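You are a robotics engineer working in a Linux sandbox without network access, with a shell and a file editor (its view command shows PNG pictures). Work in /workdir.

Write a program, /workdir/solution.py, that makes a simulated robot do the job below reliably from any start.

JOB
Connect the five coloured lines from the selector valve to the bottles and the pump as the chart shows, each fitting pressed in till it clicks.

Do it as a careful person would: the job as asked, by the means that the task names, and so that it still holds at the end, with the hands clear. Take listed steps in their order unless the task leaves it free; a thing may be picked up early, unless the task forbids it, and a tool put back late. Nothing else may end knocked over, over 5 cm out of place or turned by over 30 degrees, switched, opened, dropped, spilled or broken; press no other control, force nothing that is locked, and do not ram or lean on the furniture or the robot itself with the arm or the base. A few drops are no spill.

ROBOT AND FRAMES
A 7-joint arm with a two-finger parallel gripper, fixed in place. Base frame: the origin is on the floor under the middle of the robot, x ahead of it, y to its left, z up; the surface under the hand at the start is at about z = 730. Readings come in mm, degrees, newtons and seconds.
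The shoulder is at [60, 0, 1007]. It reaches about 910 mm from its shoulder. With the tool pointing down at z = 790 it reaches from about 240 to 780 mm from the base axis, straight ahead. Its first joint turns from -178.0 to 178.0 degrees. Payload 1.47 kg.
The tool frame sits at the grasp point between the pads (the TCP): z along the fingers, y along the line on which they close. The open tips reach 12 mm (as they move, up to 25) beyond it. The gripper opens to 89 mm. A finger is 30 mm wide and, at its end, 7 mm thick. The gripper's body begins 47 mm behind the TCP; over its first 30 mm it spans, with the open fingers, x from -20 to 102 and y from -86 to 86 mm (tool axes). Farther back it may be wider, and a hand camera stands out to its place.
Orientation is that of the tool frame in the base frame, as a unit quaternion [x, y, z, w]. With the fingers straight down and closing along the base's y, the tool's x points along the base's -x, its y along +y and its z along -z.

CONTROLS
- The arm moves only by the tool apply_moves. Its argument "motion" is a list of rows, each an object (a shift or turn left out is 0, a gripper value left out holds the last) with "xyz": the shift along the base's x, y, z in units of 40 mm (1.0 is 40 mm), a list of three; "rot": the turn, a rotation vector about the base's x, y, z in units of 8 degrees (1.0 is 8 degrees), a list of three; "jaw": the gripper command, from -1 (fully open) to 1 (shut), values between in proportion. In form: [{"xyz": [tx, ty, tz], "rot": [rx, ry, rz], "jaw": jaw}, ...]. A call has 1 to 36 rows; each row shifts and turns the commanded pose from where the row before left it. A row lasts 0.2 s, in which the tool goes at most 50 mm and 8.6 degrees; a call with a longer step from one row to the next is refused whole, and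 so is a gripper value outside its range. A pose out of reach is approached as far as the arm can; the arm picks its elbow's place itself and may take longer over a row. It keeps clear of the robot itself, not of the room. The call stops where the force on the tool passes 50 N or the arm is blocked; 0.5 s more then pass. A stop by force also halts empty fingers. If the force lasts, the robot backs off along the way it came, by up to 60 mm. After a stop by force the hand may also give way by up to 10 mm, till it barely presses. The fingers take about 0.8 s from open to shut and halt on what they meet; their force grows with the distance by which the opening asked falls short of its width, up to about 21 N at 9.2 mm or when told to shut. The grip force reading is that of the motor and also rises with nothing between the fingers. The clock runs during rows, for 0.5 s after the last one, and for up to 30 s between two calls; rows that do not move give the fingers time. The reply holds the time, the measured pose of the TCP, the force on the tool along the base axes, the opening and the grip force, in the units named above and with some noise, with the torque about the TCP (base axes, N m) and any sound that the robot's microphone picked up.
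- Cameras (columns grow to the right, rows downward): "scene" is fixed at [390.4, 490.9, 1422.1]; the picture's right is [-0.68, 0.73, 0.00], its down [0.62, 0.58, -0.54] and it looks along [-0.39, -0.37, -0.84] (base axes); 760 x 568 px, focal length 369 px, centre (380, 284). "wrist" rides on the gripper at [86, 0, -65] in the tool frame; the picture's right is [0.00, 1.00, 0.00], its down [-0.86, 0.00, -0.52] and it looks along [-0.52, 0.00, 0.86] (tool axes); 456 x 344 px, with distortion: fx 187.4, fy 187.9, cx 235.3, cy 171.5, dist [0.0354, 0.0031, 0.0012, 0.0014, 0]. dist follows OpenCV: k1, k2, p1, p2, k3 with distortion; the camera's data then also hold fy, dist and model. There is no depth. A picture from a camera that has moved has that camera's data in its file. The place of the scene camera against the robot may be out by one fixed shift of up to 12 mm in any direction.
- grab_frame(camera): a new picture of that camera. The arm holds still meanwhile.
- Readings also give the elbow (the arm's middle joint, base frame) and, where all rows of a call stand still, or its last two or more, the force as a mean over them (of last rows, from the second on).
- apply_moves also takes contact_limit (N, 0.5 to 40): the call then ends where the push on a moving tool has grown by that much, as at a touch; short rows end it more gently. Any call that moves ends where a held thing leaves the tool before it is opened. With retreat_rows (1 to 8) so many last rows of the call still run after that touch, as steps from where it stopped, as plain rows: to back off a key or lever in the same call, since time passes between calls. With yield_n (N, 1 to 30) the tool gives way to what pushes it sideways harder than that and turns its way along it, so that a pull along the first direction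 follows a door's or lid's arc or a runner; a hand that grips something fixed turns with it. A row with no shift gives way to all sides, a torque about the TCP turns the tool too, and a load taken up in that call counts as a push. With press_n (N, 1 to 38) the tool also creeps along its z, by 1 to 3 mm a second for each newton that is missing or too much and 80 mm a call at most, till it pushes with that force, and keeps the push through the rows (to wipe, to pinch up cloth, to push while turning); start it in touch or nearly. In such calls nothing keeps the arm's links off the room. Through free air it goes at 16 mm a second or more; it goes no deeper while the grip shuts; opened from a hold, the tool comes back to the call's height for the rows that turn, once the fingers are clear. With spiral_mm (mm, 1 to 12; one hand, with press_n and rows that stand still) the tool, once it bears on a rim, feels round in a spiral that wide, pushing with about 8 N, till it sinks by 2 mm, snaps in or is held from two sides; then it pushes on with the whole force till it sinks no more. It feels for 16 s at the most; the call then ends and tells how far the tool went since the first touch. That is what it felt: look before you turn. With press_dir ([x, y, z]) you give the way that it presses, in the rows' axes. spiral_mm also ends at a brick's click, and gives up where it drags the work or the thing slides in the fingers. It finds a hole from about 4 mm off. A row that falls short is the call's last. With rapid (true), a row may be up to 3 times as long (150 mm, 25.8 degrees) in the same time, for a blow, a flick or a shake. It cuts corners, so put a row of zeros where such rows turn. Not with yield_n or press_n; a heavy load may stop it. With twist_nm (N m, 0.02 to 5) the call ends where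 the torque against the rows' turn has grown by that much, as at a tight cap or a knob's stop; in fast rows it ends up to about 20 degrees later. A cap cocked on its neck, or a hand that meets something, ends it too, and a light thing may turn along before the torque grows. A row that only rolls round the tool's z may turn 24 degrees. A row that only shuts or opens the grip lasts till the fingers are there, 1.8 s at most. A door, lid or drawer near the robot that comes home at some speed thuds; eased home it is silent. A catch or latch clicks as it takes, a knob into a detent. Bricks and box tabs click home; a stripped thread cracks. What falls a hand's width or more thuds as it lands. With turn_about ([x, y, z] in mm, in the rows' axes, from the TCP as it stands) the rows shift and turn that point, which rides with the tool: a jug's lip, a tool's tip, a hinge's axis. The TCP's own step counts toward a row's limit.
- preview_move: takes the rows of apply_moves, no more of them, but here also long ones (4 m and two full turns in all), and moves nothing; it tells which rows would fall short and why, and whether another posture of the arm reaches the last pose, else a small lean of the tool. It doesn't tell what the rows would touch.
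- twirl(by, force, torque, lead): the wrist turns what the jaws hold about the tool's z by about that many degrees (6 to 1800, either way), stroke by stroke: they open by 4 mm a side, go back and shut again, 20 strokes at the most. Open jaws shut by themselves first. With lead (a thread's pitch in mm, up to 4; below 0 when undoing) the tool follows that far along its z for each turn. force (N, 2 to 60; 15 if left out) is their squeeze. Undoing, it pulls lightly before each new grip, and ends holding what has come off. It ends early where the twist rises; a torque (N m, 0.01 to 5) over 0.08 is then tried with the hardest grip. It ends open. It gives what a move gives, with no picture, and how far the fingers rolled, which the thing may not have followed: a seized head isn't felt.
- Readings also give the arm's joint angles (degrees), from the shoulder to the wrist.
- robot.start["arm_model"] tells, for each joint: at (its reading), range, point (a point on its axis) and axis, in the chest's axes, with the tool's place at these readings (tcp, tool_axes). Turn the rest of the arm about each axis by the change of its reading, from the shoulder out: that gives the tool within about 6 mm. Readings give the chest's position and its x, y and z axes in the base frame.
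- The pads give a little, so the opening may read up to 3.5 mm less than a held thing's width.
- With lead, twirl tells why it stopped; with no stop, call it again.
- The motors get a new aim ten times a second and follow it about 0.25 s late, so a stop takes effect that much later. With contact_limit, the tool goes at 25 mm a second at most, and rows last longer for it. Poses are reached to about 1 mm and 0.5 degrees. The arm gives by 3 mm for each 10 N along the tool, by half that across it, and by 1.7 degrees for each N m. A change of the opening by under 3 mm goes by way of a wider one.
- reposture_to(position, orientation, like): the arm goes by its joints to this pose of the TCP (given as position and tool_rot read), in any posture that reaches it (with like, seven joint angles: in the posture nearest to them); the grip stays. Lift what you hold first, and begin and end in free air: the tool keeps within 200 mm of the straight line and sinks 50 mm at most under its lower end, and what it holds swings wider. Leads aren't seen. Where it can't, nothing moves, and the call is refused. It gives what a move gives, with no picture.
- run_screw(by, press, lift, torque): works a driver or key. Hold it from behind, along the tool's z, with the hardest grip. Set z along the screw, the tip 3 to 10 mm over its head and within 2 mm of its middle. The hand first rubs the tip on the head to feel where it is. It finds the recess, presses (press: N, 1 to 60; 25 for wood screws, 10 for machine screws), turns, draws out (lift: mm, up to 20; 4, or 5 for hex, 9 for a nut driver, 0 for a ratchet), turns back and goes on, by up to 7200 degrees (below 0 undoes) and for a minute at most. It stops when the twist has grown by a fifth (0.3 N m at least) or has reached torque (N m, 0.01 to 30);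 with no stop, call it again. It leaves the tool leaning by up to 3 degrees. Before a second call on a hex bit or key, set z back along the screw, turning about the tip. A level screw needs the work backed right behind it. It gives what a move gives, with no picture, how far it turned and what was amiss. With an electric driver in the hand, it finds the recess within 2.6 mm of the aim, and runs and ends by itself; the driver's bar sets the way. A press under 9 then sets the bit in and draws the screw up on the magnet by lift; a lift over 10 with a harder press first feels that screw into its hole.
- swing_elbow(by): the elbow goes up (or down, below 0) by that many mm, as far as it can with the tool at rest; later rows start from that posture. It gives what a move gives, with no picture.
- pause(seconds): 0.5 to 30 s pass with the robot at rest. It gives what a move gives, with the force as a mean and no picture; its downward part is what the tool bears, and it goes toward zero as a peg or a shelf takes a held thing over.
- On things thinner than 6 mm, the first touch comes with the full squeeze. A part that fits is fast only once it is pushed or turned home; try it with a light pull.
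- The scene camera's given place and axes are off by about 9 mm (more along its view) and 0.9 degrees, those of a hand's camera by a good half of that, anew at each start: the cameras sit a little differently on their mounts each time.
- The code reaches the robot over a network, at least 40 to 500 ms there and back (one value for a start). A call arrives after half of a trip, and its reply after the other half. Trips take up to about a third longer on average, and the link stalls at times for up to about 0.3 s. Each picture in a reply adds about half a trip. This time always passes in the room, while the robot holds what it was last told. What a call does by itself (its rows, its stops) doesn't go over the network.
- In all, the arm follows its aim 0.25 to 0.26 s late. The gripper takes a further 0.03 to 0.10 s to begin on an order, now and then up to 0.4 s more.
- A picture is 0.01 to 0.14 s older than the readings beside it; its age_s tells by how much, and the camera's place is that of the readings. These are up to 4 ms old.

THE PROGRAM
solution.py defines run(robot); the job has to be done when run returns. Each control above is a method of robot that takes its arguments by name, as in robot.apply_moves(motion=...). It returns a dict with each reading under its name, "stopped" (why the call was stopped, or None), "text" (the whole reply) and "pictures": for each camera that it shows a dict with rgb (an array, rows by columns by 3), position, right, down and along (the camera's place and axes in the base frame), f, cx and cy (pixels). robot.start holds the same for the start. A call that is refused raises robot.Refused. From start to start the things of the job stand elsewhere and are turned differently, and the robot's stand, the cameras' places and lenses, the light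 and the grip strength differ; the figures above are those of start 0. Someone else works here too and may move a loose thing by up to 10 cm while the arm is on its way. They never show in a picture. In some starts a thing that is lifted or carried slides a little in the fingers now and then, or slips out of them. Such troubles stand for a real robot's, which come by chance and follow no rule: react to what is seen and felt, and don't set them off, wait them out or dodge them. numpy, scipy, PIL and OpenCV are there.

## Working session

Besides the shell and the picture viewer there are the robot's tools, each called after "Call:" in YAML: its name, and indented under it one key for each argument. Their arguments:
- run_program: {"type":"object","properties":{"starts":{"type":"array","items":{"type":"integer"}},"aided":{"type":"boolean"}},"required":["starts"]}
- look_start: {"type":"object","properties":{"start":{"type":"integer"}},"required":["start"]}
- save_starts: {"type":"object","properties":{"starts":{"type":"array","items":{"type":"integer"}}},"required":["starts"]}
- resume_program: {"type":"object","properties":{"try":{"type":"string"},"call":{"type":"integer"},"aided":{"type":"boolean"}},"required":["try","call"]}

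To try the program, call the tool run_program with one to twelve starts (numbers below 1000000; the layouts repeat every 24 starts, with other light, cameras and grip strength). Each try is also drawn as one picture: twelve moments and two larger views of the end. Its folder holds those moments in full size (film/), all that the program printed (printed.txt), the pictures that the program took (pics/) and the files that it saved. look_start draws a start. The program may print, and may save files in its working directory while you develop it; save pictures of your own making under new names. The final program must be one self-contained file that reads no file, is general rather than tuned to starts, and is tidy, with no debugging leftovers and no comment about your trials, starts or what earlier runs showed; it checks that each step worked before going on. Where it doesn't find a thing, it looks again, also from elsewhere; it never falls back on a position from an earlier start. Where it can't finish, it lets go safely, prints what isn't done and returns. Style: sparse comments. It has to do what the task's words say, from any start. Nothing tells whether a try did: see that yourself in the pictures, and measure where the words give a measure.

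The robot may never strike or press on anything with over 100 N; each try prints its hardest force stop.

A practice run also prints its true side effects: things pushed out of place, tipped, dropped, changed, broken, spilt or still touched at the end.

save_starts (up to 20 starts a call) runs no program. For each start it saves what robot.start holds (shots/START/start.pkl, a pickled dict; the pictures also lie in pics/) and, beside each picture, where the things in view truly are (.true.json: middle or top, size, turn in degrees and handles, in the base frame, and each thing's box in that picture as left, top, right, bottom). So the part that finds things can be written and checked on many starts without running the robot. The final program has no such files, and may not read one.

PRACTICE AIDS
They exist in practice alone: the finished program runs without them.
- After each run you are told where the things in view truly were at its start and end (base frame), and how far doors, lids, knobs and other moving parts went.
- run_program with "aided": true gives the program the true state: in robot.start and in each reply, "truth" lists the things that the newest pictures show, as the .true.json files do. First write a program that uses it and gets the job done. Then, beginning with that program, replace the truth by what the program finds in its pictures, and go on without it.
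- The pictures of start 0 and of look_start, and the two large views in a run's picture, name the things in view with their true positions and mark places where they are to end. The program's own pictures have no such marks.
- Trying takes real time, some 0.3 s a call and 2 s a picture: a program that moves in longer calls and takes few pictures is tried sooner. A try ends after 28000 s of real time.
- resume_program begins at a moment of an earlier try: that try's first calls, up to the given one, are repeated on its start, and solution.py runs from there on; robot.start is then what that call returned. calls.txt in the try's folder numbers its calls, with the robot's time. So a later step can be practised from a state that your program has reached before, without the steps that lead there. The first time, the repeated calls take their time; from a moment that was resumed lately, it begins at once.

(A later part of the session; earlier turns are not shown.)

```bash
cd /workdir && sed -n 1,560p solution.py
```

```text
"""Plugs the coloured lines into the selector valve, the bottles and the pump as the chart shows.

Lengths are in mm and angles in degrees, in the robot's base frame.
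"""
import itertools
from dataclasses import dataclass

import cv2
import numpy as np
from scipy import ndimage
from scipy.optimize import least_squares, linear_sum_assignment
from scipy.spatial import KDTree
from scipy.spatial.transform import Rotation

TABLE = 730.0
UP = np.array([0.0, 0.0, 1.0])

# Ports: height over the table; the valve's ports lie on a circle.
PORT_HEIGHT = {"valve": 60.0, "pump": 100.0, "bottle": 110.0}
PORT_CIRCLE = 38.0

# Labels: how far behind its port each lies, and its width.
LABEL = {"pump": (41.5, 54.0), "bottle": (-17.0, 37.0)}

# Fittings: lengths of nose, body and cone, and radii.
NOSE, BODY, CONE = 10.0, 22.0, 8.0
NOSE_R, BODY_R, TUBE_R = 2.5, 6.5, 2.0

# A tube runs straight for STUB from a fitting's middle. From there it drags the other fitting
# along when that is farther than TAUT, and pushes it away when it is nearer than SLACK.
TUBE, STUB, TAUT, SLACK = 360.0, 65.0, 330.0, 235.0
GIVE = 10.0
PAINT = {"red": (205, 72, 68), "yellow": (230, 193, 60), "green": (66, 152, 92), "blue": (64, 102, 192)}
COLOURS = [*PAINT, "white"]

# Tracing a tube: the step, and what a hidden stretch counts for.
STRIDE, UNSEEN = 6.0, 0.12

# Fingers, nearly shut: reach beyond the TCP and half width.
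FINGER_TIP, FINGER_HALF = 25.0, 14.5
WIDE, AJAR = 89.0, 23.0

# Grips: how far the fingers lean from square to a fitting, and roll about it.
# At a low port only a good lean keeps the hand off the table.
LOW_GRIPS = [(20, 0), (15, 0), (15, 3), (15, -3)]
HIGH_GRIPS = [(16, 0), (10, 0), (4, 0), (10, 6), (10, -6), (4, 6), (4, -6), (6, 10), (6, -10), (12, 10), (12, -10)]


class Trouble(Exception):
    """A step did not work."""


def unit(v):
    return v / np.linalg.norm(v, axis=-1, keepdims=True)


def heading(angle):
    return np.stack([np.cos(np.radians(angle)), np.sin(np.radians(angle)), np.zeros_like(angle, float)], -1)


def bearing(v):
    return np.degrees(np.arctan2(v[..., 1], v[..., 0]))


def wrap(angle):
    return (angle + 180.0) % 360.0 - 180.0


def at_height(p, z):
    return p * (1, 1, 0) + z * UP


def apart(p, q):
    return np.linalg.norm((p - q)[..., :2], axis=-1)


def turn(vector):
    return Rotation.from_rotvec(vector, degrees=True).as_matrix()


def tool_axes(yaw, pitch, roll=0.0):
    """Fingers down and camera toward yaw; pitch swings the fingers up that way, roll sideways."""
    ahead = heading(yaw)
    side = np.cross(ahead, UP)
    return turn(ahead * roll) @ turn(side * pitch) @ np.column_stack([ahead, side, -UP])


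def waypoints(stops, step, swing):
    """Poses (position, stance) after the first stop, at most so many mm and degrees apart."""
    poses = []
    for (p, s), (q, t) in zip(stops, stops[1:]):
        s, t = np.array(s, float), np.array(t, float)
        count = int(max(np.linalg.norm(q - p) / step, np.linalg.norm(t - s) / swing)) + 1
        poses += [(p + (q - p) * k / count, s + (t - s) * k / count) for k in range(1, count + 1)]
    return poses


@dataclass
class Block:
    """An upright obstacle: a rectangle grown by a radius."""
    centre: np.ndarray
    top: float
    radius: float = 0.0
    half: tuple = (0.0, 0.0)
    yaw: float = 0.0

    def beside(self, points):
        axes = np.column_stack([heading(self.yaw), heading(self.yaw + 90)])
        out = np.abs((points - self.centre) @ axes) - self.half
        return np.linalg.norm(np.maximum(out, 0), axis=-1) + np.minimum(out.max(-1), 0) - self.radius

    def corners(self):
        rim = [self.centre + self.radius * heading(self.yaw + a) + turn(self.yaw * UP) @ (np.sign(heading(a)) * (*self.half, 0))
               for a in range(15, 360, 30)]
        return np.array([at_height(p, z) for p in rim for z in (TABLE, self.top)])

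    def distance(self, points):
        side, above = self.beside(points), points[..., 2] - self.top
        return np.hypot(np.maximum(side, 0), np.maximum(above, 0)) + np.minimum(np.maximum(side, above), 0)


class Cloud:
    """Points on hanging tubes as an obstacle, which gives way a little."""

    def __init__(self, tubes):
        points = np.vstack([np.zeros((1, 3))] + tubes)
        self.tree, self.flat = KDTree(points), KDTree(points[:, :2])

    def beside(self, points):
        return self.flat.query(points[..., :2])[0] + GIVE

    def distance(self, points):
        return self.tree.query(points)[0] + GIVE


def finger_balls(gap):
    return np.array([(x, s * (gap / 2 + 4), z, r) for s in (-1, 1) for x in (-10, 0, 10)
                     for z, r in ((20, 4.5), (10, 5.5), (0, 6))])


def hand_balls(gap):
    """Spheres (x, y, z, radius) in the tool frame that cover the hand behind its fingertips."""
    balls = [(89, 0, -82, 21), (58, 0, -104, 8), (0, 0, -175, 42), (0, 0, -215, 40), (0, 0, -255, 40)]
    for s in (-1, 1):
        balls += [(x, s * (gap / 2 + y), z, 8) for x in (-7, 7) for y, z in ((5, -12), (10, -28))]
        balls += [(0, s * (gap / 2 + 24), -33, 9), (0, s * (gap / 2 + 39), -45, 10)]
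        balls += [(-46, 8 * s, z, 12) for z in (-91, -109)]
        for x, y, z in ((10, 38, -58), (15, 37, -85), (19, 35, -112), (22, 32, -140)):
            balls += [(s * x, k * y, z, 13) for k in (-1, -0.5, 0, 0.5, 1)]
    return np.array(balls, float)


def clearance(blocks, balls, position, axes):
    centres = position + balls[:, :3] @ axes.T
    return min((float((b.distance(centres) - balls[:, 3]).min()) for b in blocks), default=np.inf)


class Kinematics:
    """The arm's joints, for choosing postures that keep off the joint limits and the bench."""

    def __init__(self, start):
        model, chest = start["arm_model"], np.array(start["chest position"])
        self.home = np.array(model["at"])
        self.low, self.high = np.array(model["range"], float).T
        self.points = np.array(model["point"]) + chest
        self.axes = np.array([unit(a) for a in model["axis"]])
        self.tcp = np.array(model["tcp"]) + chest
        self.tool = Rotation.from_quat(start["tool_rot"]).as_matrix()
        self.shoulder = self.points[0]
        self.seeds = np.random.default_rng(0).uniform(
            [-30, -20, -35, 70, -100, -90, -170], [30, 60, 35, 160, 100, 110, 170], (120, 7))

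    def forward(self, joints):
        rot, shift = np.tile(np.eye(3), (len(joints), 1, 1)), np.zeros((len(joints), 3))
        points, axes = [], []
        for j in range(7):
            points.append(rot @ self.points[j] + shift)
            axes.append(rot @ self.axes[j])
            rot = rot @ turn(np.outer(joints[:, j] - self.home[j], self.axes[j]))
            shift = points[-1] - rot @ self.points[j]
        return rot @ self.tcp + shift, rot @ self.tool, np.stack(points, 1), np.stack(axes, 1)

    def postures(self, position, axes, blocks, leeway=0):
        """Usable postures for a pose of the tool, and a cost for each."""
        joints = self.seeds.copy()
        joints[:, 0] += bearing(position - self.shoulder)
        for _ in range(22):
            tcp, tool, points, hinges = self.forward(joints)
            twist = Rotation.from_matrix(axes @ tool.transpose(0, 2, 1)).as_rotvec()
            error = np.hstack([(position - tcp) / 300, twist])
            jac = np.concatenate([np.cross(hinges, tcp[:, None] - points) / 300, hinges], 2)
            step = jac @ np.linalg.solve(jac.transpose(0, 2, 1) @ jac + 1e-3 * np.eye(6), error[..., None])
            step = np.degrees(step[..., 0])
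            step /= np.maximum(1, np.abs(step).max(1, keepdims=True) / 25)
            joints = np.clip(joints + step, self.low + 4, self.high - 4)
        elbow, wrist = points[:, 3], points[:, 5]
        forearm = wrist[:, None] + np.linspace(0, 1, 7)[:, None] * (elbow - wrist)[:, None]
        room = np.min([forearm[..., 2] - TABLE] + [b.distance(forearm) for b in blocks], axis=(0, 2)) - 55
        margin = np.minimum(joints - self.low, self.high - joints)
        # The stand's mast rises behind the shoulder, so the elbow stays ahead of it or well to its side.
        ahead, aside, raised = (elbow - self.shoulder).T
        ahead = ahead + 0.5 * np.maximum(np.abs(aside) - 150, 0)
        inside_out = np.maximum(0, np.abs(joints[:, 4]) - 60) * (joints[:, 5] < 0)
        cost = ((np.maximum(0, 22 - margin) ** 2).sum(1) * 4 + np.maximum(0, 50 - room) ** 2
                + np.maximum(0, -20 - ahead) ** 2 + joints[:, 2] ** 2 * 0.2 + inside_out ** 2 * 2
                + np.maximum(0, joints[:, 3] - 148) ** 2 + np.maximum(0, -joints[:, 5]))
        good = (np.linalg.norm(error, axis=1) < 2e-3) & (room > 15) & (raised > 45) & (ahead > -70)
        good &= (inside_out < 10 + leeway) & (np.abs(joints[:, 2]) < 40 + leeway / 3)
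        return joints[good], cost[good]

    def plan(self, starts, poses, blocks, leeway=0):
        """The smoothest chain of postures from one of these through the poses; empty if there is none."""
        layer, total, history = np.array(starts), np.zeros(len(starts)), []
        for position, axes in poses:
            options, cost = self.postures(position, axes, blocks, leeway)
            if not len(options) or not np.isfinite(total).any():
                return []
            step = options[:, None] - layer[None]
            through = total + (step ** 2).sum(2) + np.where(np.abs(step).max(2) > 50, np.inf, 0)
            history.append((options, through.argmin(1)))
            layer, total = options, through.min(1) + cost
        index, chain = total.argmin(), []
        for options, parent in reversed(history):
            chain.append(options[index])
            index = parent[index]
        return chain[::-1] if np.isfinite(total.min()) else []


class Arm:
    """Moves the robot and keeps its latest readings. A stance is (yaw, pitch, roll) of the tool."""

    def __init__(self, robot):
        self.robot = robot
        self.kinematics = Kinematics(robot.start)
        self.blocks, self.trail = [], []
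        self.sounds, self.strain = "", 0.0
        self.note(robot.start)
        self.stance = np.array([self.natural(bearing(self.axes[:, 0]), self.position), 0.0, 0.0])

    def note(self, reply):
        self.position = np.array(reply["position"], float)
        self.axes = Rotation.from_quat(reply["tool_rot"]).as_matrix()
        self.force = np.array(reply.get("mean force", reply["wrist_force"]), float)
        self.joints = np.array(reply["joint angles"], float)
        self.opening = reply["opening"]
        self.sounds += str(reply.get("heard", ""))
        return reply["stopped"]

    def outward(self, position):
        return bearing(position - self.kinematics.shoulder)

    def natural(self, yaw, position):
        """The same yaw, within half a turn of the arm's own direction."""
        return self.outward(position) + wrap(yaw - self.outward(position))

    def shift(self, *steps, rest=3, **options):
        rows = [{"xyz": [float(c) / 40 for c in step]} for step in list(steps) + [np.zeros(3)] * rest]
        return self.note(self.robot.apply_moves(motion=rows, **options))

    def glide(self, position, stance=None, pace=20.0, **options):
        """A short straight move."""
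        stance = self.stance if stance is None else np.array(stance, float)
        way = position - self.position
        twist = Rotation.from_matrix(tool_axes(*stance) @ self.axes.T).as_rotvec(degrees=True)
        count = int(min(33, max(np.linalg.norm(way) / pace, np.linalg.norm(twist) / 6) + 1))
        row = {"xyz": (way / count / 40).tolist(), "rot": (twist / count / 8).tolist()}
        self.stance = stance
        return self.note(self.robot.apply_moves(motion=[row] * count + [{"xyz": [0, 0, 0]}] * 3, **options))

    def settle_at(self, position, stance=None):
        self.glide(position, stance, pace=10)
        for _ in range(3):
            if np.linalg.norm(position - self.position) > 0.6:
                self.shift(0.6 * (position - self.position))

    def jaws(self, gap):
        self.note(self.robot.apply_moves(motion=[{"jaw": 1 - 2 * gap / WIDE}]))

    def postures(self, position, stance):
        return self.kinematics.postures(position, tool_axes(*stance), self.blocks)[0]

    def can_pass(self, stops):
        poses = [(p, tool_axes(*s)) for p, s in waypoints(stops, 90, 20)]
        return bool(self.kinematics.plan(self.postures(*stops[0]), poses, self.blocks))

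    def route(self, stops, later=()):
        """Legs from here through stops, each (position, stance), in postures that also suit the later stops."""
        here = [(self.position, self.stance)]
        poses = waypoints(here + list(stops) + list(later), 90, 20)
        chain = self.kinematics.plan([self.joints], [(p, tool_axes(*s)) for p, s in poses], self.blocks, 15)
        return [(p, s, q) for (p, s), q in zip(waypoints(here + list(stops), 90, 20), chain)]

    def leg(self, position, stance, joints):
        """True if the hand gets there unhindered."""
        quaternion = Rotation.from_matrix(tool_axes(*stance)).as_quat()
        try:
            stopped = self.note(self.robot.reposture_to(
                position=position.tolist(), orientation=quaternion.tolist(), like=joints.tolist()))
            self.stance = stance
        except self.robot.Refused:
            stopped = self.glide(position, stance)
        self.strain = max(self.strain, np.linalg.norm(self.force))
        return not stopped and np.linalg.norm(self.force) < 7 and np.linalg.norm(position - self.position) < 15

    def follow(self, legs, holding=False):
        """Goes along the legs, and all the way back if the hand is held up."""
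        self.trail = [(self.position, self.stance, self.joints)]
        if not legs:
            raise Trouble("the arm has no way there")
        highest = max(legs, key=lambda leg: leg[0][2])
        for leg in legs:
            if not self.leg(*leg):
                self.retrace()
                raise Trouble("the hand was held up on its way")
            if holding and self.opening < BODY_R:
                raise Trouble("the fitting slipped out of the fingers")
            self.trail.append(leg)
            if leg is highest and self.position[2] > TABLE + 280 and self.opening < AJAR - 5:
                # A line that is lifted off the table swings for a moment.
                self.note(self.robot.pause(seconds=4))

    def retrace(self):
        if self.trail:
            self.glide(*self.trail.pop()[:2], pace=12)
            all(self.leg(*earlier) for earlier in reversed(self.trail))
        self.trail = []

    def bridges(self, start, end):
        """Stops to put between two others, so that the wrist passes through straight in the arm's own plane."""
        yield []
        for steepest, shares in itertools.product((90, 58), ((0.3, 0.75), (0.02, 0.5), (0.5, 0.98))):
            points = [start[0] + (end[0] - start[0]) * share for share in shares]
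            yield [(p, np.array([self.outward(p), min(stop[1][1], steepest), 0.0])) for p, stop in zip(points, (start, end))]

    def way_to(self, position, stance, later=()):
        """Legs that take the hand there, over everything on the bench."""
        goal = (position, np.array([self.natural(stance[0], position), stance[1], stance[2]]))
        if not self.postures(*goal).size:
            return []
        up, over = [(at_height(p, max(p[2], TABLE + 190)), s) for p, s in ((self.position, self.stance), goal)]
        rise = [up] if up[0][2] > self.position[2] + 5 else []
        sink = [over, goal] if over[0][2] > position[2] else [goal]
        return next(filter(None, (self.route(rise + bridge + sink, later) for bridge in self.bridges(up, over))), [])

    def straighten(self):
        self.glide(at_height(self.position, max(self.position[2], TABLE + 250)))
        self.glide(self.position, (self.outward(self.position), 0, 0))

    def travel(self, position, stance):
        self.follow(self.way_to(position, stance))


class Camera:
    """The hand camera. Its mount is a shift from the TCP and a turn, both in its own stated axes."""

    def __init__(self, arm):
        self.arm = arm
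        picture = arm.robot.start["pictures"]["wrist"]
        stated = np.column_stack([picture[k] for k in ("right", "down", "along")])
        self.nominal = np.concatenate([(picture["position"] - arm.position) @ stated, np.zeros(3)])
        self.mount = self.nominal.copy()
        self.place = (picture["position"] - arm.position) @ arm.axes
        self.sight = picture["along"] @ arm.axes

    def look(self):
        self.arm.note(self.arm.robot.pause(seconds=0.5))
        return View(self, self.arm.robot.grab_frame(camera="wrist")["pictures"]["wrist"])

    def look_at(self, point, distance, yaw, pitch):
        position = point - tool_axes(yaw, pitch) @ (self.place + self.sight * distance)
        self.arm.travel(position, (yaw, pitch, 0.0))
        return self.look()

    def tour(self, aims):
        """Views for those aims of look_at that the arm can reach."""
        for aim in aims:
            try:
                view = self.look_at(*aim)
            except Trouble:
                continue
            yield view


class View:
    """A white-balanced picture of the hand camera, with the pose that it was taken from."""

    def __init__(self, camera, picture):
        self.camera = camera
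        self.tcp, self.tool, self.opening = camera.arm.position, camera.arm.axes, camera.arm.opening
        self.stated = np.column_stack([picture[k] for k in ("right", "down", "along")])
        self.focal = np.array([picture["f"], picture.get("fy", picture["f"])])
        self.middle = np.array([picture["cx"], picture["cy"]])
        self.dist = np.array(picture.get("dist", np.zeros(5)), float)
        rgb = np.asarray(picture["rgb"], np.float32)
        lit = rgb[(rgb.min(2) > 45) & (rgb.max(2) < 245)]
        cast = lit / lit.mean(1, keepdims=True)
        grey = np.abs(cast - 1).max(1) < 0.12
        self.rgb = rgb / np.median(cast[grey], axis=0) if grey.sum() > 500 else rgb
        self.tints, self.thin = {}, {}

    def tint(self, colour):
        """For each pixel, about 1 where it has a line's colour and 0 where it has not."""
        if colour not in self.tints:
            if colour == "white":
                light = self.rgb.min(2)
                around = cv2.medianBlur(light.clip(0, 255).astype(np.uint8), 45).astype(np.float32)
                tint = (light - around) / np.minimum(0.8 * around, 250 - around).clip(40, None)
            else:
                chroma = self.rgb - self.rgb.mean(2, keepdims=True)
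                paint = PAINT[colour] - np.mean(PAINT[colour])
                astray = np.linalg.norm(np.cross(chroma, unit(paint)), axis=2)
                tint = (chroma @ unit(paint) - 1.5 * np.maximum(astray - 6, 0)) / np.linalg.norm(paint)
            self.tints[colour] = tint.clip(0, 1.2).astype(np.float32)
        return self.tints[colour]

    def ridges(self, colour):
        """The thin parts of a tint."""
        if colour not in self.thin:
            tint = cv2.GaussianBlur(self.tint(colour), (0, 0), 0.8)
            broad = cv2.morphologyEx(tint, cv2.MORPH_OPEN, np.ones((11, 11), np.uint8))
            self.thin[colour] = np.where(self.unblocked() > 0, tint - broad + UNSEEN * broad, UNSEEN)
        return self.thin[colour]

    def pose(self, mount=None):
        mount = self.camera.mount if mount is None else mount
        return self.tcp + self.stated @ mount[:3], self.stated @ turn(mount[3:])

    def project(self, points, mount=None):
        origin, axes = self.pose(mount)
        local = (points - origin) @ axes
        x, y = np.moveaxis(local[..., :2] / np.maximum(local[..., 2:], 1.0), -1, 0).clip(-4, 4)
        k1, k2, p1, p2, k3 = self.dist
        r2 = x * x + y * y
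        gain = 1 + r2 * (k1 + r2 * (k2 + r2 * k3))
        bent = [x * gain + 2 * p1 * x * y + p2 * (r2 + 2 * x * x),
                y * gain + 2 * p2 * x * y + p1 * (r2 + 2 * y * y)]
        return np.stack(bent, -1) * self.focal + self.middle

    def rays(self, pixels):
        """Where the pixels' rays meet the plane one unit before the camera."""
        return cv2.undistortPoints(((np.array(pixels) - self.middle) / self.focal)[:, None], np.eye(3), self.dist)[:, 0]

    def unblocked(self, blocks=()):
        """Mask of the pixels that neither the hand nor the blocks cover."""
        mask = np.ones(self.rgb.shape[:2], np.uint8)
        inner, reach = self.opening / 2 - 1, FINGER_TIP + 1 - 12 * (self.opening / WIDE) ** 3
        boxes = [((-25, 25), (-52, 52), (-60, -44))]
        for s in (-1, 1):
            boxes += [((-16, 16), (s * inner, s * (inner + 14)), (-25, reach)),
                      ((-16, 16), (s * inner * 0.6, s * (inner + 24)), (-48, -12)),
                      ((-8, 8), (s * inner, s * (inner + 50)), (-55, -25))]
        solids = [self.tcp + np.array(list(itertools.product(*box))) @ self.tool.T for box in boxes]
        for corners in solids + [block.corners() for block in blocks]:
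            cv2.fillConvexPoly(mask, cv2.convexHull(self.project(corners).round().astype(np.int32)), 0)
        return mask


class Plan:
    """A view redrawn as seen from above, on the level plane through centre; yaw points up in it."""

    def __init__(self, view, centre, reach, step, yaw=0.0, blocks=()):
        ticks = np.arange(-round(reach / step), round(reach / step) + 1) * step
        self.step, self.yaw = step, yaw
        self.points = centre - ticks[:, None, None] * heading(yaw) + ticks[None, :, None] * heading(yaw - 90)
        self.radius = np.hypot(*np.meshgrid(ticks, ticks))
        self.pixels = view.project(self.points).astype(np.float32)
        self.rgb = self.redraw(view.rgb)
        self.seen = cv2.remap(view.unblocked(blocks), self.pixels, None, cv2.INTER_NEAREST) > 0

    def redraw(self, image):
        return cv2.remap(image, self.pixels, None, cv2.INTER_LINEAR, borderMode=cv2.BORDER_REPLICATE)

    def ring(self, inner, outer):
        ticks = np.arange(-int(outer / self.step), int(outer / self.step) + 1) * self.step
        radius = np.hypot(*np.meshgrid(ticks, ticks))
        return ((radius >= inner) & (radius <= outer)).astype(np.uint8)

    def ring_mean(self, image, inner, outer):
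        kernel = self.ring(inner, outer)
        return cv2.filter2D(image.astype(np.float32), -1, kernel / kernel.sum())


def peaks(score, least, spacing, most=8):
    """Indices of the local maxima of a score, best first, so many cells apart."""
    score, found = score.copy(), []
    while score.max() > least and len(found) < most:
        index = np.unravel_index(score.argmax(), score.shape)
        found.append(index)
        cv2.circle(score, index[::-1], spacing, least - 1, -1)
    return found


def sample(image, pixels, outside=0):
    return ndimage.map_coordinates(image, np.moveaxis(pixels, -1, 0)[::-1], order=1, cval=outside)


@dataclass(eq=False)
class Port:
    kind: str
    point: np.ndarray
    yaw: float = 0.0
    name: str = ""
    colour: str = ""
    plugged: bool = False


def face_mask(rgb, kind):
    """Pixels in the colour of the face around a port: blue on bottles, beige elsewhere."""
    r, g, b = np.moveaxis(rgb, -1, 0)
    if kind == "bottle":
        return (b > 1.45 * r) & (b > 1.35 * g) & (b > 50)
    glare = ((r > 243) & (r > b)) | (rgb.mean(-1) > 248)
    return ((b < 0.91 * r) | glare) & (b > 0.55 * r) & (g > 0.85 * r) & (g < 1.06 * r) & (r > 90)


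def find_valve(view):
    origin, axes = view.pose()
    level = TABLE + PORT_HEIGHT["valve"]
    plan = Plan(view, origin + axes[:, 2] * (level - origin[2]) / axes[2, 2], 600, 3.0)
    beige = face_mask(plan.rgb, "valve") & plan.seen
    score = plan.ring_mean(beige, 0, 48) - plan.ring_mean(beige | ~plan.seen, 62, 76)
    return [plan.points[index] for index in peaks(score * plan.seen, 0.55, 33)]


def bare_spots(plan, kind):
    """How much of the face's colour each pixel lacks, and how much it looks like a port's middle."""
    mix, gain = ((-1, -1, 2), 1.0) if kind == "bottle" else ((1, 1, -1), 1.4)
    tint = plan.rgb @ np.array(mix, np.float32)
    face = face_mask(plan.rgb, kind) & plan.seen
    if face.sum() < 20:
        return np.zeros_like(tint), np.zeros_like(tint)
    lack = np.clip(gain * (1 - tint / np.median(tint[face])), 0, 1)
    return lack, plan.ring_mean(lack, 0, 2.5) - cv2.dilate(plan.ring_mean(lack, 0, 1), plan.ring(6.8, 7.8))


def find_valve_ports(view, centre, least):
    """Where the valve's five evenly spaced ports appear on the level of centre; empty if they don't."""
    plan = Plan(view, centre, 75, 1.0)
    score = np.maximum(bare_spots(plan, "valve")[1], 0) * plan.seen
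    best = (least, [])
    for first, radius in itertools.product(range(72), PORT_CIRCLE + np.arange(-5, 6)):
        spokes = np.array([radius * heading(first + 72 * k) for k in range(5)])
        total = np.mean([np.roll(score, s[:2].round().astype(int), (0, 1)) for s in spokes], 0) * (plan.radius < 31)
        if total.max() > best[0]:
            best = (total.max(), list(plan.points[np.unravel_index(total.argmax(), total.shape)] + spokes))
    return best[1]


def find_single_ports(view, valve):
    """Bottle caps and the pump's port block around the valve."""
    ports = []
    origin = view.pose()[0]
    for kind in ("bottle", "pump"):
        plan = Plan(view, at_height(valve, TABLE + PORT_HEIGHT[kind]), 380, 1.0)
        face = face_mask(plan.rgb, kind) & plan.seen
        if kind == "bottle":
            shape = plan.ring_mean(face, 0, 24) - plan.ring_mean(face, 36, 44)
        else:
            shape = 2 * plan.ring_mean(face, 6, 10) - 1 - 0.6 * plan.ring_mean(face, 24, 30)
            ghost = origin + (valve - origin) * (plan.points[0, 0, 2] - origin[2]) / (valve[2] - origin[2])
```

```bash
cd /workdir && sed -n 560,1030p solution.py
```

```text
            ghost = origin + (valve - origin) * (plan.points[0, 0, 2] - origin[2]) / (valve[2] - origin[2])
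            shape[np.linalg.norm(plan.points - ghost, axis=2) < 58] = 0
        score = np.where(shape > 0.5, bare_spots(plan, kind)[1], -1)
        ports += [Port(kind, plan.points[index]) for index in peaks(score * plan.seen, 0.1, 45)]
    return ports


def locate_port(view, kind, near, slack):
    """The middle of a port's mouth on its own level, or None if it does not show plainly."""
    plan = Plan(view, near, slack + 12, 0.4)
    lack, score = bare_spots(plan, kind)
    found = peaks(score * plan.seen * (plan.radius <= slack), 0.3, 100)
    if not found:
        return None
    point = plan.points[found[0]]
    for _ in range(3):
        distance = np.linalg.norm(plan.points - point, axis=2)
        weight = np.clip(lack - 0.25, 0, 0.4) * (distance < 6)
        point = np.tensordot(weight, plan.points, 2) / weight.sum()
    return point if plan.seen[distance < 8].all() else None


def adjust(camera, ports, sightings):
    """Fits the camera's mount and the ports' places to sightings (view, port, pixel)."""
    guess = np.array([port.point for port in ports])

    def misfit(x):
        points = x[6:].reshape(-1, 3)
        errors = [(view.project(points[ports.index(port)], x[:6]) - pixel) / 0.25
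                  for view, port, pixel in sightings]
        prior = (x[:6] - camera.nominal) / (6, 6, 12, 1, 1, 1)
        return np.concatenate(errors + [prior, (points - guess).ravel() / 40])

    fit = least_squares(misfit, np.concatenate([camera.mount, guess.ravel()]), loss="soft_l1", x_scale="jac")
    camera.mount = fit.x[:6]
    for port, point in zip(ports, fit.x[6:].reshape(-1, 3)):
        port.point = point
    return 0.25 * float(np.median(np.abs(fit.fun[:2 * len(sightings)])))


def lettering(text, width, height):
    """Ink of a text, stretched to a size in pixels, with a margin."""
    page = np.zeros((160, 110 * len(text)), np.uint8)
    cv2.putText(page, text, (15, 125), cv2.FONT_HERSHEY_SIMPLEX, 4, 255, 12)
    x, y, w, h = cv2.boundingRect(page)
    ink = cv2.resize(page[y:y + h, x:x + w], (width, height), interpolation=cv2.INTER_AREA)
    return cv2.GaussianBlur(np.pad(ink.astype(np.float32), 3), (0, 0), 1.2)


def likeness(ink, pattern):
    return float(cv2.matchTemplate(ink, pattern, cv2.TM_CCOEFF_NORMED).max())


def read_valve(view, points):
    """The valve's ports, named by the digits beside them."""
    digits = [lettering(d, 12 if d == "1" else 16, 23) for d in "12345"]
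    centre, readings = np.mean(points, 0), []
    scale = apart(points[0], centre) / PORT_CIRCLE
    for upright in bearing(points[0] - centre) + 36.0 * np.arange(10):
        inks = [-Plan(view, centre + 0.53 * (p - centre), 10 * scale, scale / 2, upright).rgb[..., 0] for p in points]
        table = np.array([[likeness(ink, digit) for digit in digits] for ink in inks])
        rows, order = linear_sum_assignment(table, maximize=True)
        readings.append((table[rows, order].mean(), wrap(upright), list(order)))
    quality, upright, order = max(readings)
    return [Port("valve", p, upright, str(k + 1)) for p, k in zip(points, order)] if quality > 0.6 else []


def chart_bars(view):
    """The chart's coloured bars from the top down, each as its colour and the rays to its two ends."""
    options = []
    for colour in PAINT:
        count, blobs = cv2.connectedComponents((view.tint(colour) > 0.4).astype(np.uint8))
        options.append([])
        for blob in range(1, count):
            pixels = np.argwhere(blobs == blob)[:, ::-1]
            width, height = np.ptp(pixels, axis=0)
            if width > 30 and height < 0.7 * width and 0.04 < len(pixels) / width ** 2 < 0.2:
                share = (pixels[:, 0] - pixels[:, 0].min()) / width
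                options[-1].append((colour, view.rays([pixels[share < 0.12].mean(0), pixels[share > 0.88].mean(0)])))

    def crookedness(bars):
        ends = np.array([rays for _, rays in bars])
        return np.linalg.svd((ends - ends.mean(0)).transpose(1, 0, 2), compute_uv=False)[:, 1].sum()

    return sorted(min(itertools.product(*options), key=crookedness, default=[]), key=lambda bar: bar[1][0, 1])


def inked_part(ink):
    """The writing cut out of a patch; None if it runs over the patch's edge."""
    x, y, w, h = cv2.boundingRect((ink > (ink.max() + np.median(ink)) / 2).astype(np.uint8))
    whole = min(x, y, ink.shape[1] - x - w, ink.shape[0] - y - h) > 0 and w > 2 * h
    return ink[y:y + h, x:x + w] - np.median(ink) if whole else None


def read_chart(view):
    """The chart's rows as (colour, valve port, picture of the other port's name); empty if unsure."""
    bars = chart_bars(view)
    origin, axes = view.pose()
    ink = (255 - view.rgb[..., 1]).astype(np.float32)
    digits = [[lettering(d, round(w * (0.8 if d == "1" else 1)), h) for w, h in ((13, 20), (15, 23))] for d in "12345"]
    best = (0.68, [])
    for white in range(5 if bars else 0):
        corners = np.float32([(x, row) for row in range(5) if row != white for x in (0, 1)])
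        mapping = cv2.findHomography(corners, np.vstack([rays for _, rays in bars]))[0]

        def patch(row, left, right):
            grid = np.stack(np.meshgrid(np.arange(left, right, 1 / 140), row + np.linspace(-0.62, 0.3, 53)), -1)
            rays = cv2.perspectiveTransform(grid, mapping)
            return sample(ink, view.project(origin + 100 * (rays @ axes[:, :2].T + axes[:, 2])), 255)

        numbers = [patch(row, -0.36, -0.12) for row in range(5)]
        table = np.array([[max(likeness(number, size) for size in digit) for digit in digits] for number in numbers])
        rows, order = linear_sum_assignment(table, maximize=True)
        colours = [colour for colour, _ in bars]
        colours.insert(white, "white")
        words = [inked_part(patch(row, 1.11, 1.98)) for row in rows]
        if table[rows, order].min() > best[0] and all(word is not None for word in words):
            best = (table[rows, order].min(), [(c, str(k + 1), w) for c, k, w in zip(colours, order, words)])
    return best[1]


def label_likeness(view, port, word):
    """How well the label beside a port matches a word's picture."""
    offset, width = LABEL[port.kind]
    plan = Plan(view, port.point + offset * heading(port.yaw), width / 2, width / 100, port.yaw)
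    ink = -plan.rgb[31:70, :, 1]
    return max(likeness(ink, cv2.GaussianBlur(np.pad(cv2.resize(word, size, interpolation=cv2.INTER_AREA), 2), (0, 0), 1))
               for size in itertools.product(range(60, 97, 3), range(14, 29, 2)))


@dataclass(eq=False)
class Fitting:
    """The middle of a fitting's body, and its axis toward the nose."""
    colour: str
    centre: np.ndarray
    axis: np.ndarray
    quality: float = 0.0

    @property
    def tip(self):
        return self.centre + self.axis * (BODY / 2 + NOSE)

    @property
    def tail(self):
        return self.centre - self.axis * (BODY / 2 + CONE)

    @property
    def dip(self):
        return float(np.degrees(np.arcsin(-self.axis[2])))

    def in_tool(self, position, axes):
        return Fitting(self.colour, (self.centre - position) @ axes, self.axis @ axes)

    def outline(self, view, pixels):
        """Signed distances of pixels from the coloured part and from the nose."""
        side = unit(np.cross(self.axis, UP))
        angles = np.radians(np.arange(0, 360, 15))
        circle = np.outer(np.cos(angles), side) + np.outer(np.sin(angles), np.cross(side, self.axis))
        end = -BODY / 2 - CONE
        rims = np.array([(BODY / 2, NOSE_R), (BODY / 2 + NOSE, NOSE_R), (-BODY / 2, 6.0), (BODY / 2, 6.0),
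                         (-BODY / 2, 5.5), (end, 2.9), (end, TUBE_R), (end - 20, TUBE_R)])
        # The underside is in shadow, so the colour shows a little high.
        drawn = view.project(self.centre + UP + rims[:, :1, None] * self.axis + rims[:, 1:, None] * circle)
        angles = angles + np.radians(bearing((drawn[3] - drawn[2]).mean(0)))
        normals = np.array([np.cos(angles), np.sin(angles)])
        support = (drawn.reshape(4, -1, 2) @ normals).max(1)
        distance = ((pixels @ normals)[:, None] - support).max(2)
        return distance[:, 1:].min(1), distance[:, 0]


class Patch:
    """The pixels of a view around a fitting."""

    def __init__(self, view, fitting, blocks):
        self.view = view
        scale = view.focal[0] / max((fitting.centre - view.pose()[0]) @ view.pose()[1][:, 2], 60)
        reach = int(32 * scale)
        pixels = np.mgrid[-reach:reach + 1, -reach:reach + 1].reshape(2, -1).T + view.project(fitting.centre).astype(int)
        near = np.minimum(*fitting.outline(view, pixels)) < 2 + 4 * scale
        behind = view.project(fitting.tail - np.outer((0, 16), fitting.axis))
        near &= np.linalg.norm(pixels - behind[0], axis=1) < np.linalg.norm(pixels - behind[1], axis=1)
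        clear = sample(view.unblocked(blocks), pixels) > 0
        self.usable = (near & clear).sum() > max(0.8 * near.sum(), 60)
        self.pixels = pixels[near & clear]
        self.values = sample(view.tint(fitting.colour), self.pixels)

    def misfit(self, fitting, blur):
        """What is left of the tint after taking out the fitting's silhouette, as a share of the whole."""
        body, nose = (0.5 - 0.5 * np.tanh(d / blur) for d in fitting.outline(self.view, self.pixels))
        shape = body + nose * (1 - body) * {"yellow": 0.3, "white": 0.15}.get(fitting.colour, 0)
        strength = max(shape @ self.values / (shape @ shape + 1e-6), 0.35)
        return (self.values - strength * shape) / (np.linalg.norm(self.values) + 0.1)


def fit_fitting(guess, views, blocks):
    """Moves a fitting until its silhouette matches the views; its quality tells how well it does."""
    def posed(x):
        return Fitting(guess.colour, x[:3], heading(x[3]) * np.cos(np.radians(x[4])) - UP * np.sin(np.radians(x[4])))

    def misfit(x):
        dip = np.radians(x[4])
        resting = TABLE + max(BODY_R * np.cos(dip) + BODY / 2 * abs(np.sin(dip)), (BODY / 2 + NOSE) * np.sin(dip) + 2)
        prior = [(x[2] - resting) / 30, x[4] / leeway, (x[5] - 1.2) / 6]
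        return np.concatenate([patch.misfit(posed(x), x[5]) for patch in patches] + [prior])

    x = np.array([*guess.centre, bearing(guess.axis), guess.dip, 1.3])
    leeway = 300
    for last in (False, False, True):
        patches = [patch for patch in (Patch(view, posed(x), blocks) for view in views) if patch.usable]
        if last or not patches:
            break
        x = x + least_squares(lambda step: misfit(x + step), np.zeros(6), x_scale=(2, 2, 2, 8, 8, 0.2), ftol=1e-3, max_nfev=12).x
        # A fitting that looks nearly level lies on one of its flats.
        leeway = 10 if abs(x[4]) < 11 else 300
    fitting = posed(x)
    fitting.quality = 1 - float(np.median([np.linalg.norm(patch.misfit(fitting, x[5])) for patch in patches] or [1]))
    return fitting


def trace_tube(views, colour, start, direction, length):
    """Follows a tube through the views; each row holds a point on it and how plainly that shows."""
    bends = np.array([np.zeros(3)] + [size * heading(a) for size in (0.12, 0.3) for a in range(0, 360, 45)])
    paths, ways, total = np.array([[[*start, 1.0]]]), direction[None], np.zeros(1)
    for _ in range(int(length / STRIDE)):
        side = unit(np.cross(ways, (0.02, 0.01, 1.0)))
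        ways = unit(ways[:, None] + bends[:, :1] * side[:, None] + bends[:, 1:2] * np.cross(ways, side)[:, None])
        points = paths[:, -1:, :3] + STRIDE * ways
        shown = np.sort([np.log(0.06 + sample(view.ridges(colour), view.project(points), UNSEEN)) for view in views], 0)
        plain = np.minimum(shown.mean(0), shown[-2]) - 0.15 * np.maximum(TABLE - points[..., 2], 0)
        total = (total[:, None] + plain - 3 * (bends ** 2).sum(1)).ravel()
        steps = np.dstack([points, np.exp(plain) - 0.06]).reshape(-1, 4)
        order = np.argsort(-total)[:600]
        keep = order[np.sort(np.unique((steps[order, :3] // 1.5) @ (1e8, 1e4, 1), return_index=True)[1])[:100]]
        paths = np.concatenate([paths[keep // len(bends)], steps[keep, None]], 1)
        ways, total = ways.reshape(-1, 3)[keep], total[keep]
    return paths[0, 1:]


class Survey:
    """The fittings that lie on the table and their tubes, from several views."""

    def __init__(self, views, bench, free_ends):
        self.views, self.blocks = views, bench.blocks
        self.floor = bench.place(*np.mgrid[-320:100:5, -360:360:5][..., None])
        self.hanging = Cloud([self.carve(colour, 17)[0] for colour in COLOURS if colour not in free_ends])
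        self.fittings, self.tubes = {}, {}
        plans = [Plan(view, bench.place(-130, 0, BODY_R), 420, 1.6, blocks=self.blocks) for view in views]
        for colour, count in free_ends.items():
            guesses = self.guesses(colour, plans)
            found = [fit_fitting(guess, views, self.blocks) for guess in guesses[:count + 1]]
            self.fittings[colour] = []
            for fitting in sorted(found, key=lambda f: -f.quality):
                new = all(apart(fitting.centre, other.centre) > 12 for other in self.fittings[colour])
                if new and fitting.quality > 0.55 and fitting.centre[2] > TABLE + BODY_R / 2:
                    self.fittings[colour].append(fitting)
            ends = self.fittings[colour] = self.fittings[colour][:count]
            traces = [trace_tube(views, colour, end.tail, -end.axis, TUBE / max(len(ends), 1)) for end in ends or guesses[:1]]
            self.tubes[colour] = np.vstack([np.zeros((0, 3))] + [plain_part(trace)[:, :3] for trace in traces])

    def carve(self, colour, lowest):
        """Points above that height at which the views agree on a stretch of tube, and how plainly it shows there."""
        white = colour == "white"
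        images = [np.where(view.unblocked(self.blocks if white else ()), cv2.dilate(view.ridges(colour), None), np.nan)
                  for view in self.views]
        heights, layers = np.arange(lowest, 200, 5), []
        for height in heights:
            points = self.floor + height * UP
            shown = np.array([sample(image, view.project(points), np.nan) for image, view in zip(images, self.views)])
            votes = (shown > 0.25).sum(0)
            agreed = (votes >= 2 + white) & (votes > 0.7 * np.isfinite(shown).sum(0))
            agreed[agreed] = np.min([block.distance(points[agreed]) for block in self.blocks], 0) > 8
            layers.append(agreed * np.nansum(shown, 0))
        plain = np.dstack(layers)
        pieces = ndimage.label(ndimage.binary_dilation(plain), np.ones((3, 3, 3)))[0]
        lengths = np.array([0] + [max(pieces[box].shape[:2]) for box in ndimage.find_objects(pieces)])
        i, j, k = np.nonzero(plain * (lengths[pieces] > 9))
        return self.floor[i, j] + np.outer(heights[k], UP), plain[i, j, k]

    def line_from(self, fitting):
        """Points along a fitting and its tube; the third is the fitting's middle."""
        tube = plain_part(trace_tube(self.views, fitting.colour, fitting.tail, -fitting.axis, TUBE))[:, :3]
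        return np.vstack([fitting.centre - np.outer(np.arange(-2, 4) * STRIDE, fitting.axis), tube])

    def whole_tube(self, colour):
        """A tube traced both ways from where it shows best."""
        points, shown = self.carve(colour, 2)
        if len(points) < 10:
            raise Trouble("it is nowhere to be seen")
        tubes = []
        for _ in range(5):
            seed = points[shown.argmax()]
            distance = np.linalg.norm(points - seed, axis=1)
            along = np.linalg.svd(points[distance < 25] - seed)[2][0]
            back, forth = (plain_part(trace_tube(self.views, colour, seed, way, TUBE + STUB)) for way in (-along, along))
            tube = np.vstack([back[::-1], [*seed, 0], forth])
            tubes += [tube[first:first + int((TUBE + STUB) / STRIDE)] for first in range(len(back) + 1)]
            shown = shown * (distance > 50)
        return max(tubes, key=lambda tube: (tube[:, 3] - 0.17).sum() + apart(tube[0], tube[-1]) / 40)[:, :3]

    def guesses(self, colour, plans):
        """Thick places of that colour with a tube leading off, the likeliest first."""
        plan, seen = plans[0], np.array([plan.seen for plan in plans])
        layers = np.sqrt([plan.redraw(view.tint(colour)) for plan, view in zip(plans, self.views)])
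        tint = ((layers * seen).sum(0) / seen.sum(0).clip(1, None)).astype(np.float32) ** 2
        offsets = plan.points[:41, :41] - plan.points[20, 20]
        yaws, scores = range(0, 180, 15), []
        for yaw in yaws:
            along, across = np.abs(offsets @ heading(yaw)), np.abs(offsets @ heading(yaw + 90))
            body = (along < 12) & (across < 6)
            around = (along < 24) & (across < 13) & ~body
            scores.append(cv2.filter2D(tint, -1, body / body.sum() - 1.5 * around / around.sum()))
        scores, guesses = np.dstack(scores), []
        for index in peaks(scores.max(2), 0.1, 15, 14):
            centre, along = plan.points[index], heading(yaws[scores[index].argmax()])
            plain = [np.percentile(trace_tube(self.views, colour, centre + 16 * way, way, 66)[2:, 3], 35) for way in (-along, along)]
            if max(plain) > 0.17:
                axis = along if plain[0] > plain[1] else -along
                guesses.append(Fitting(colour, centre + 2 * axis, axis, scores[index].max()))
        return guesses

    def others(self, colour):
        """Points on the tubes of the other colours, where they are down on the table."""
        points = np.vstack([np.zeros((1, 3))] + [tube for c, tube in self.tubes.items() if c != colour])
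        return points[points[:, 2] < TABLE + 22]

    def clutter(self, *fittings):
        """The hanging tubes and the other fittings, as obstacles."""
        return [self.hanging] + [Block(f.centre, f.centre[2] + BODY_R, 4.5, (15, 0), bearing(f.axis))
                                 for ends in self.fittings.values() for f in ends if f not in fittings]

    def cover(self, colour, points):
        """How strongly another line's colour shows on top of these points."""
        def shown(c):
            return np.median([sample(view.tint(c), view.project(points)) for view in self.views], 0)

        return max((shown(other) - shown(colour)).max(initial=0) for other in self.tubes)


def plain_part(trace):
    """A traced tube up to where it fades."""
    return trace[:np.argmax(np.cumsum(np.append(0, np.minimum(trace[:, 3], 0.3) - 0.15)))]


class Bench:
    """What stands on the bench, found by looking."""

    def __init__(self, arm, camera):
        self.arm, self.camera = arm, camera
        self.sightings = []
        self.ports = self.seek_valve()
        self.valve_ports = list(self.ports)
        spoke = bearing(self.ports[0].point - self.valve)
        self.calibrate()
        self.yaw = wrap(self.ports[0].yaw + bearing(self.ports[0].point - self.valve) - spoke)
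        self.seek_single_ports(self.seek_chart())
        self.blocks = self.obstacles()
        arm.blocks = list(self.blocks)

    @property
    def valve(self):
        return np.mean([port.point for port in self.valve_ports], 0)

    def place(self, ahead, left, height=0.0):
        """A point given from the valve's foot, along the bench's axes."""
        return at_height(self.valve + ahead * heading(self.yaw) + left * heading(self.yaw + 90), TABLE + height)

    def seek_valve(self):
        arm, level = self.arm, TABLE + PORT_HEIGHT["valve"]
        yaws = arm.outward(arm.position) + np.array([0, -30, 30, -60, -15, 15, 60, -90])
        for view in self.camera.tour((at_height(arm.kinematics.shoulder + 540 * heading(y), level), 400, y, 31)
                                     for y in yaws):
            guesses = [g for g in find_valve(view) if find_valve_ports(view, g, 0.1)]
            for guess in guesses:
                for close in self.camera.tour([(guess, 215, arm.outward(guess), 31)]):
                    points = find_valve_ports(close, guess, 0.3)
                    ports = read_valve(close, points) if points else []
                    if ports:
                        self.sight(close, ports)
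                        return ports
        raise Trouble("the selector valve was not found")

    def sight(self, view, ports, offset=0.0):
        seen = []
        for port in ports:
            point = locate_port(view, port.kind, port.point + offset, 8)
            if point is not None:
                self.sightings.append((view, port, view.project(point)))
                seen.append(port)
        return seen

    def calibrate(self):
        """Views the valve from several sides, which pins down both it and the camera's mount."""
        good, outward = 0, self.arm.outward(self.valve)
        sides = ((235, 75, 12), (330, 0, 25), (235, -85, 12), (240, 0, 68), (240, 35, 45), (240, -35, 45), (220, 0, 15))
        for view in self.camera.tour((self.valve, far, outward + swing, pitch) for far, swing, pitch in sides):
            points = find_valve_ports(view, self.valve, 0.2)
            if points and len(self.sight(view, self.ports, np.mean(points, 0) - self.valve)) >= 3:
                good += 1
                scatter = adjust(self.camera, self.ports, self.sightings)
                if good >= 4 and scatter < 0.5:
                    return
        raise Trouble("the valve's ports could not be measured")

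    def seek_chart(self):
        """Gives each valve port its colour; returns, for each colour, a picture of its other port's name."""
        spots = ((190, -110), (200, -180), (260, -90), (140, -110), (200, -10), (320, -90), (200, -290), (200, 120))
        points = [self.place(*spot, 30) for spot in spots]
        for view in self.camera.tour((point, 380, self.arm.outward(point), 79) for point in points):
            rows = read_chart(view)
            if rows:
                for port in self.valve_ports:
                    port.colour = next(colour for colour, number, _ in rows if number == port.name)
                return {colour: word for colour, _, word in rows}
        raise Trouble("the chart could not be read")

    def seek_single_ports(self, words):
        spots = ((-110, 0), (-110, -170), (-110, 170), (-220, -100), (-220, 100), (-30, 0))
        for view in self.camera.tour((self.place(*spot, 60), 370, self.yaw, 31) for spot in spots):
            self.sight(view, self.ports)
            for port in sorted(find_single_ports(view, self.valve), key=lambda p: p.point @ heading(self.yaw + 90)):
                new = min(apart(port.point, known.point) for known in self.ports) > 30
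                if new and (port.point - self.valve) @ heading(self.yaw) < 50 and len(self.ports) < 2 * len(words):
                    self.inspect(port, view, words)
            if len(self.ports) == 2 * len(words):
                scatter = adjust(self.camera, self.ports, self.sightings)
                return
        raise Trouble("the bottles and the pump were not all found")

    def inspect(self, port, view, words):
        """Measures a port from close by, and keeps it if the chart names its label."""
        yaw = self.arm.outward(port.point)
        for close in self.camera.tour([(port.point - 25 * heading(yaw), 175, yaw, 31)]):
            point = locate_port(close, port.kind, port.point, 12)
            if point is None:
                return
            port.point, port.yaw, port.name = point, self.yaw, port.kind
            match, port.colour = max((label_likeness(close, port, word), colour) for colour, word in words.items())
            if match > 0.72 and sum(known.colour == port.colour for known in self.ports) < 2:
                self.ports.append(port)
                self.sight(view, [port])
                self.sight(close, self.ports)

    def obstacles(self):
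        ahead, valve = heading(self.yaw), self.valve
        blocks = [Block(valve, valve[2], 50), Block(valve, TABLE + 36, 0, (56, 56), self.yaw)]
        for port in self.ports:
            point, top = port.point, port.point[2]
            if port.kind == "pump":
                blocks += [Block(point, top, 0, (13, 17), self.yaw),
                           Block(point + 51 * ahead, top, 0, (40, 29), self.yaw)]
            elif port.kind == "bottle":
                blocks += [Block(point - 5 * ahead, top, 27), Block(point + 32 * ahead, top, 0, (7, 9), self.yaw),
                           Block(point, TABLE + 6, 0, (40, 37), self.yaw)]
        return blocks


def grasp_pose(fitting, grip):
    """The pads on the body's sides, behind its shoulder and clear of the table; camera on the tube's side."""
    lean, roll = grip
    stance = np.array([bearing(-fitting.axis), np.clip(fitting.dip - lean, -26, 10), roll])
    axes = tool_axes(*stance)
    normal = unit(np.cross(fitting.axis, axes[:, 1]))
    position = fitting.centre + fitting.axis * (BODY / 2 - 2.5) - 5 * normal - axes @ (-FINGER_HALF, 0, FINGER_TIP)
    lowest = position[2] - np.abs(axes[2]) @ (FINGER_HALF, AJAR / 2 + 7, FINGER_TIP)
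    return position + normal * max(TABLE + 0.5 - lowest, 0) / normal[2], stance


def over_port(held, port, yaw, height):
    """The pose that holds the fitting upright with its tip that high over the port."""
    stance = np.array([yaw, np.degrees(np.arctan2(-held.axis[0], held.axis[2])), 0.0])
    return port.point + height * UP - tool_axes(*stance) @ held.tip, stance
```

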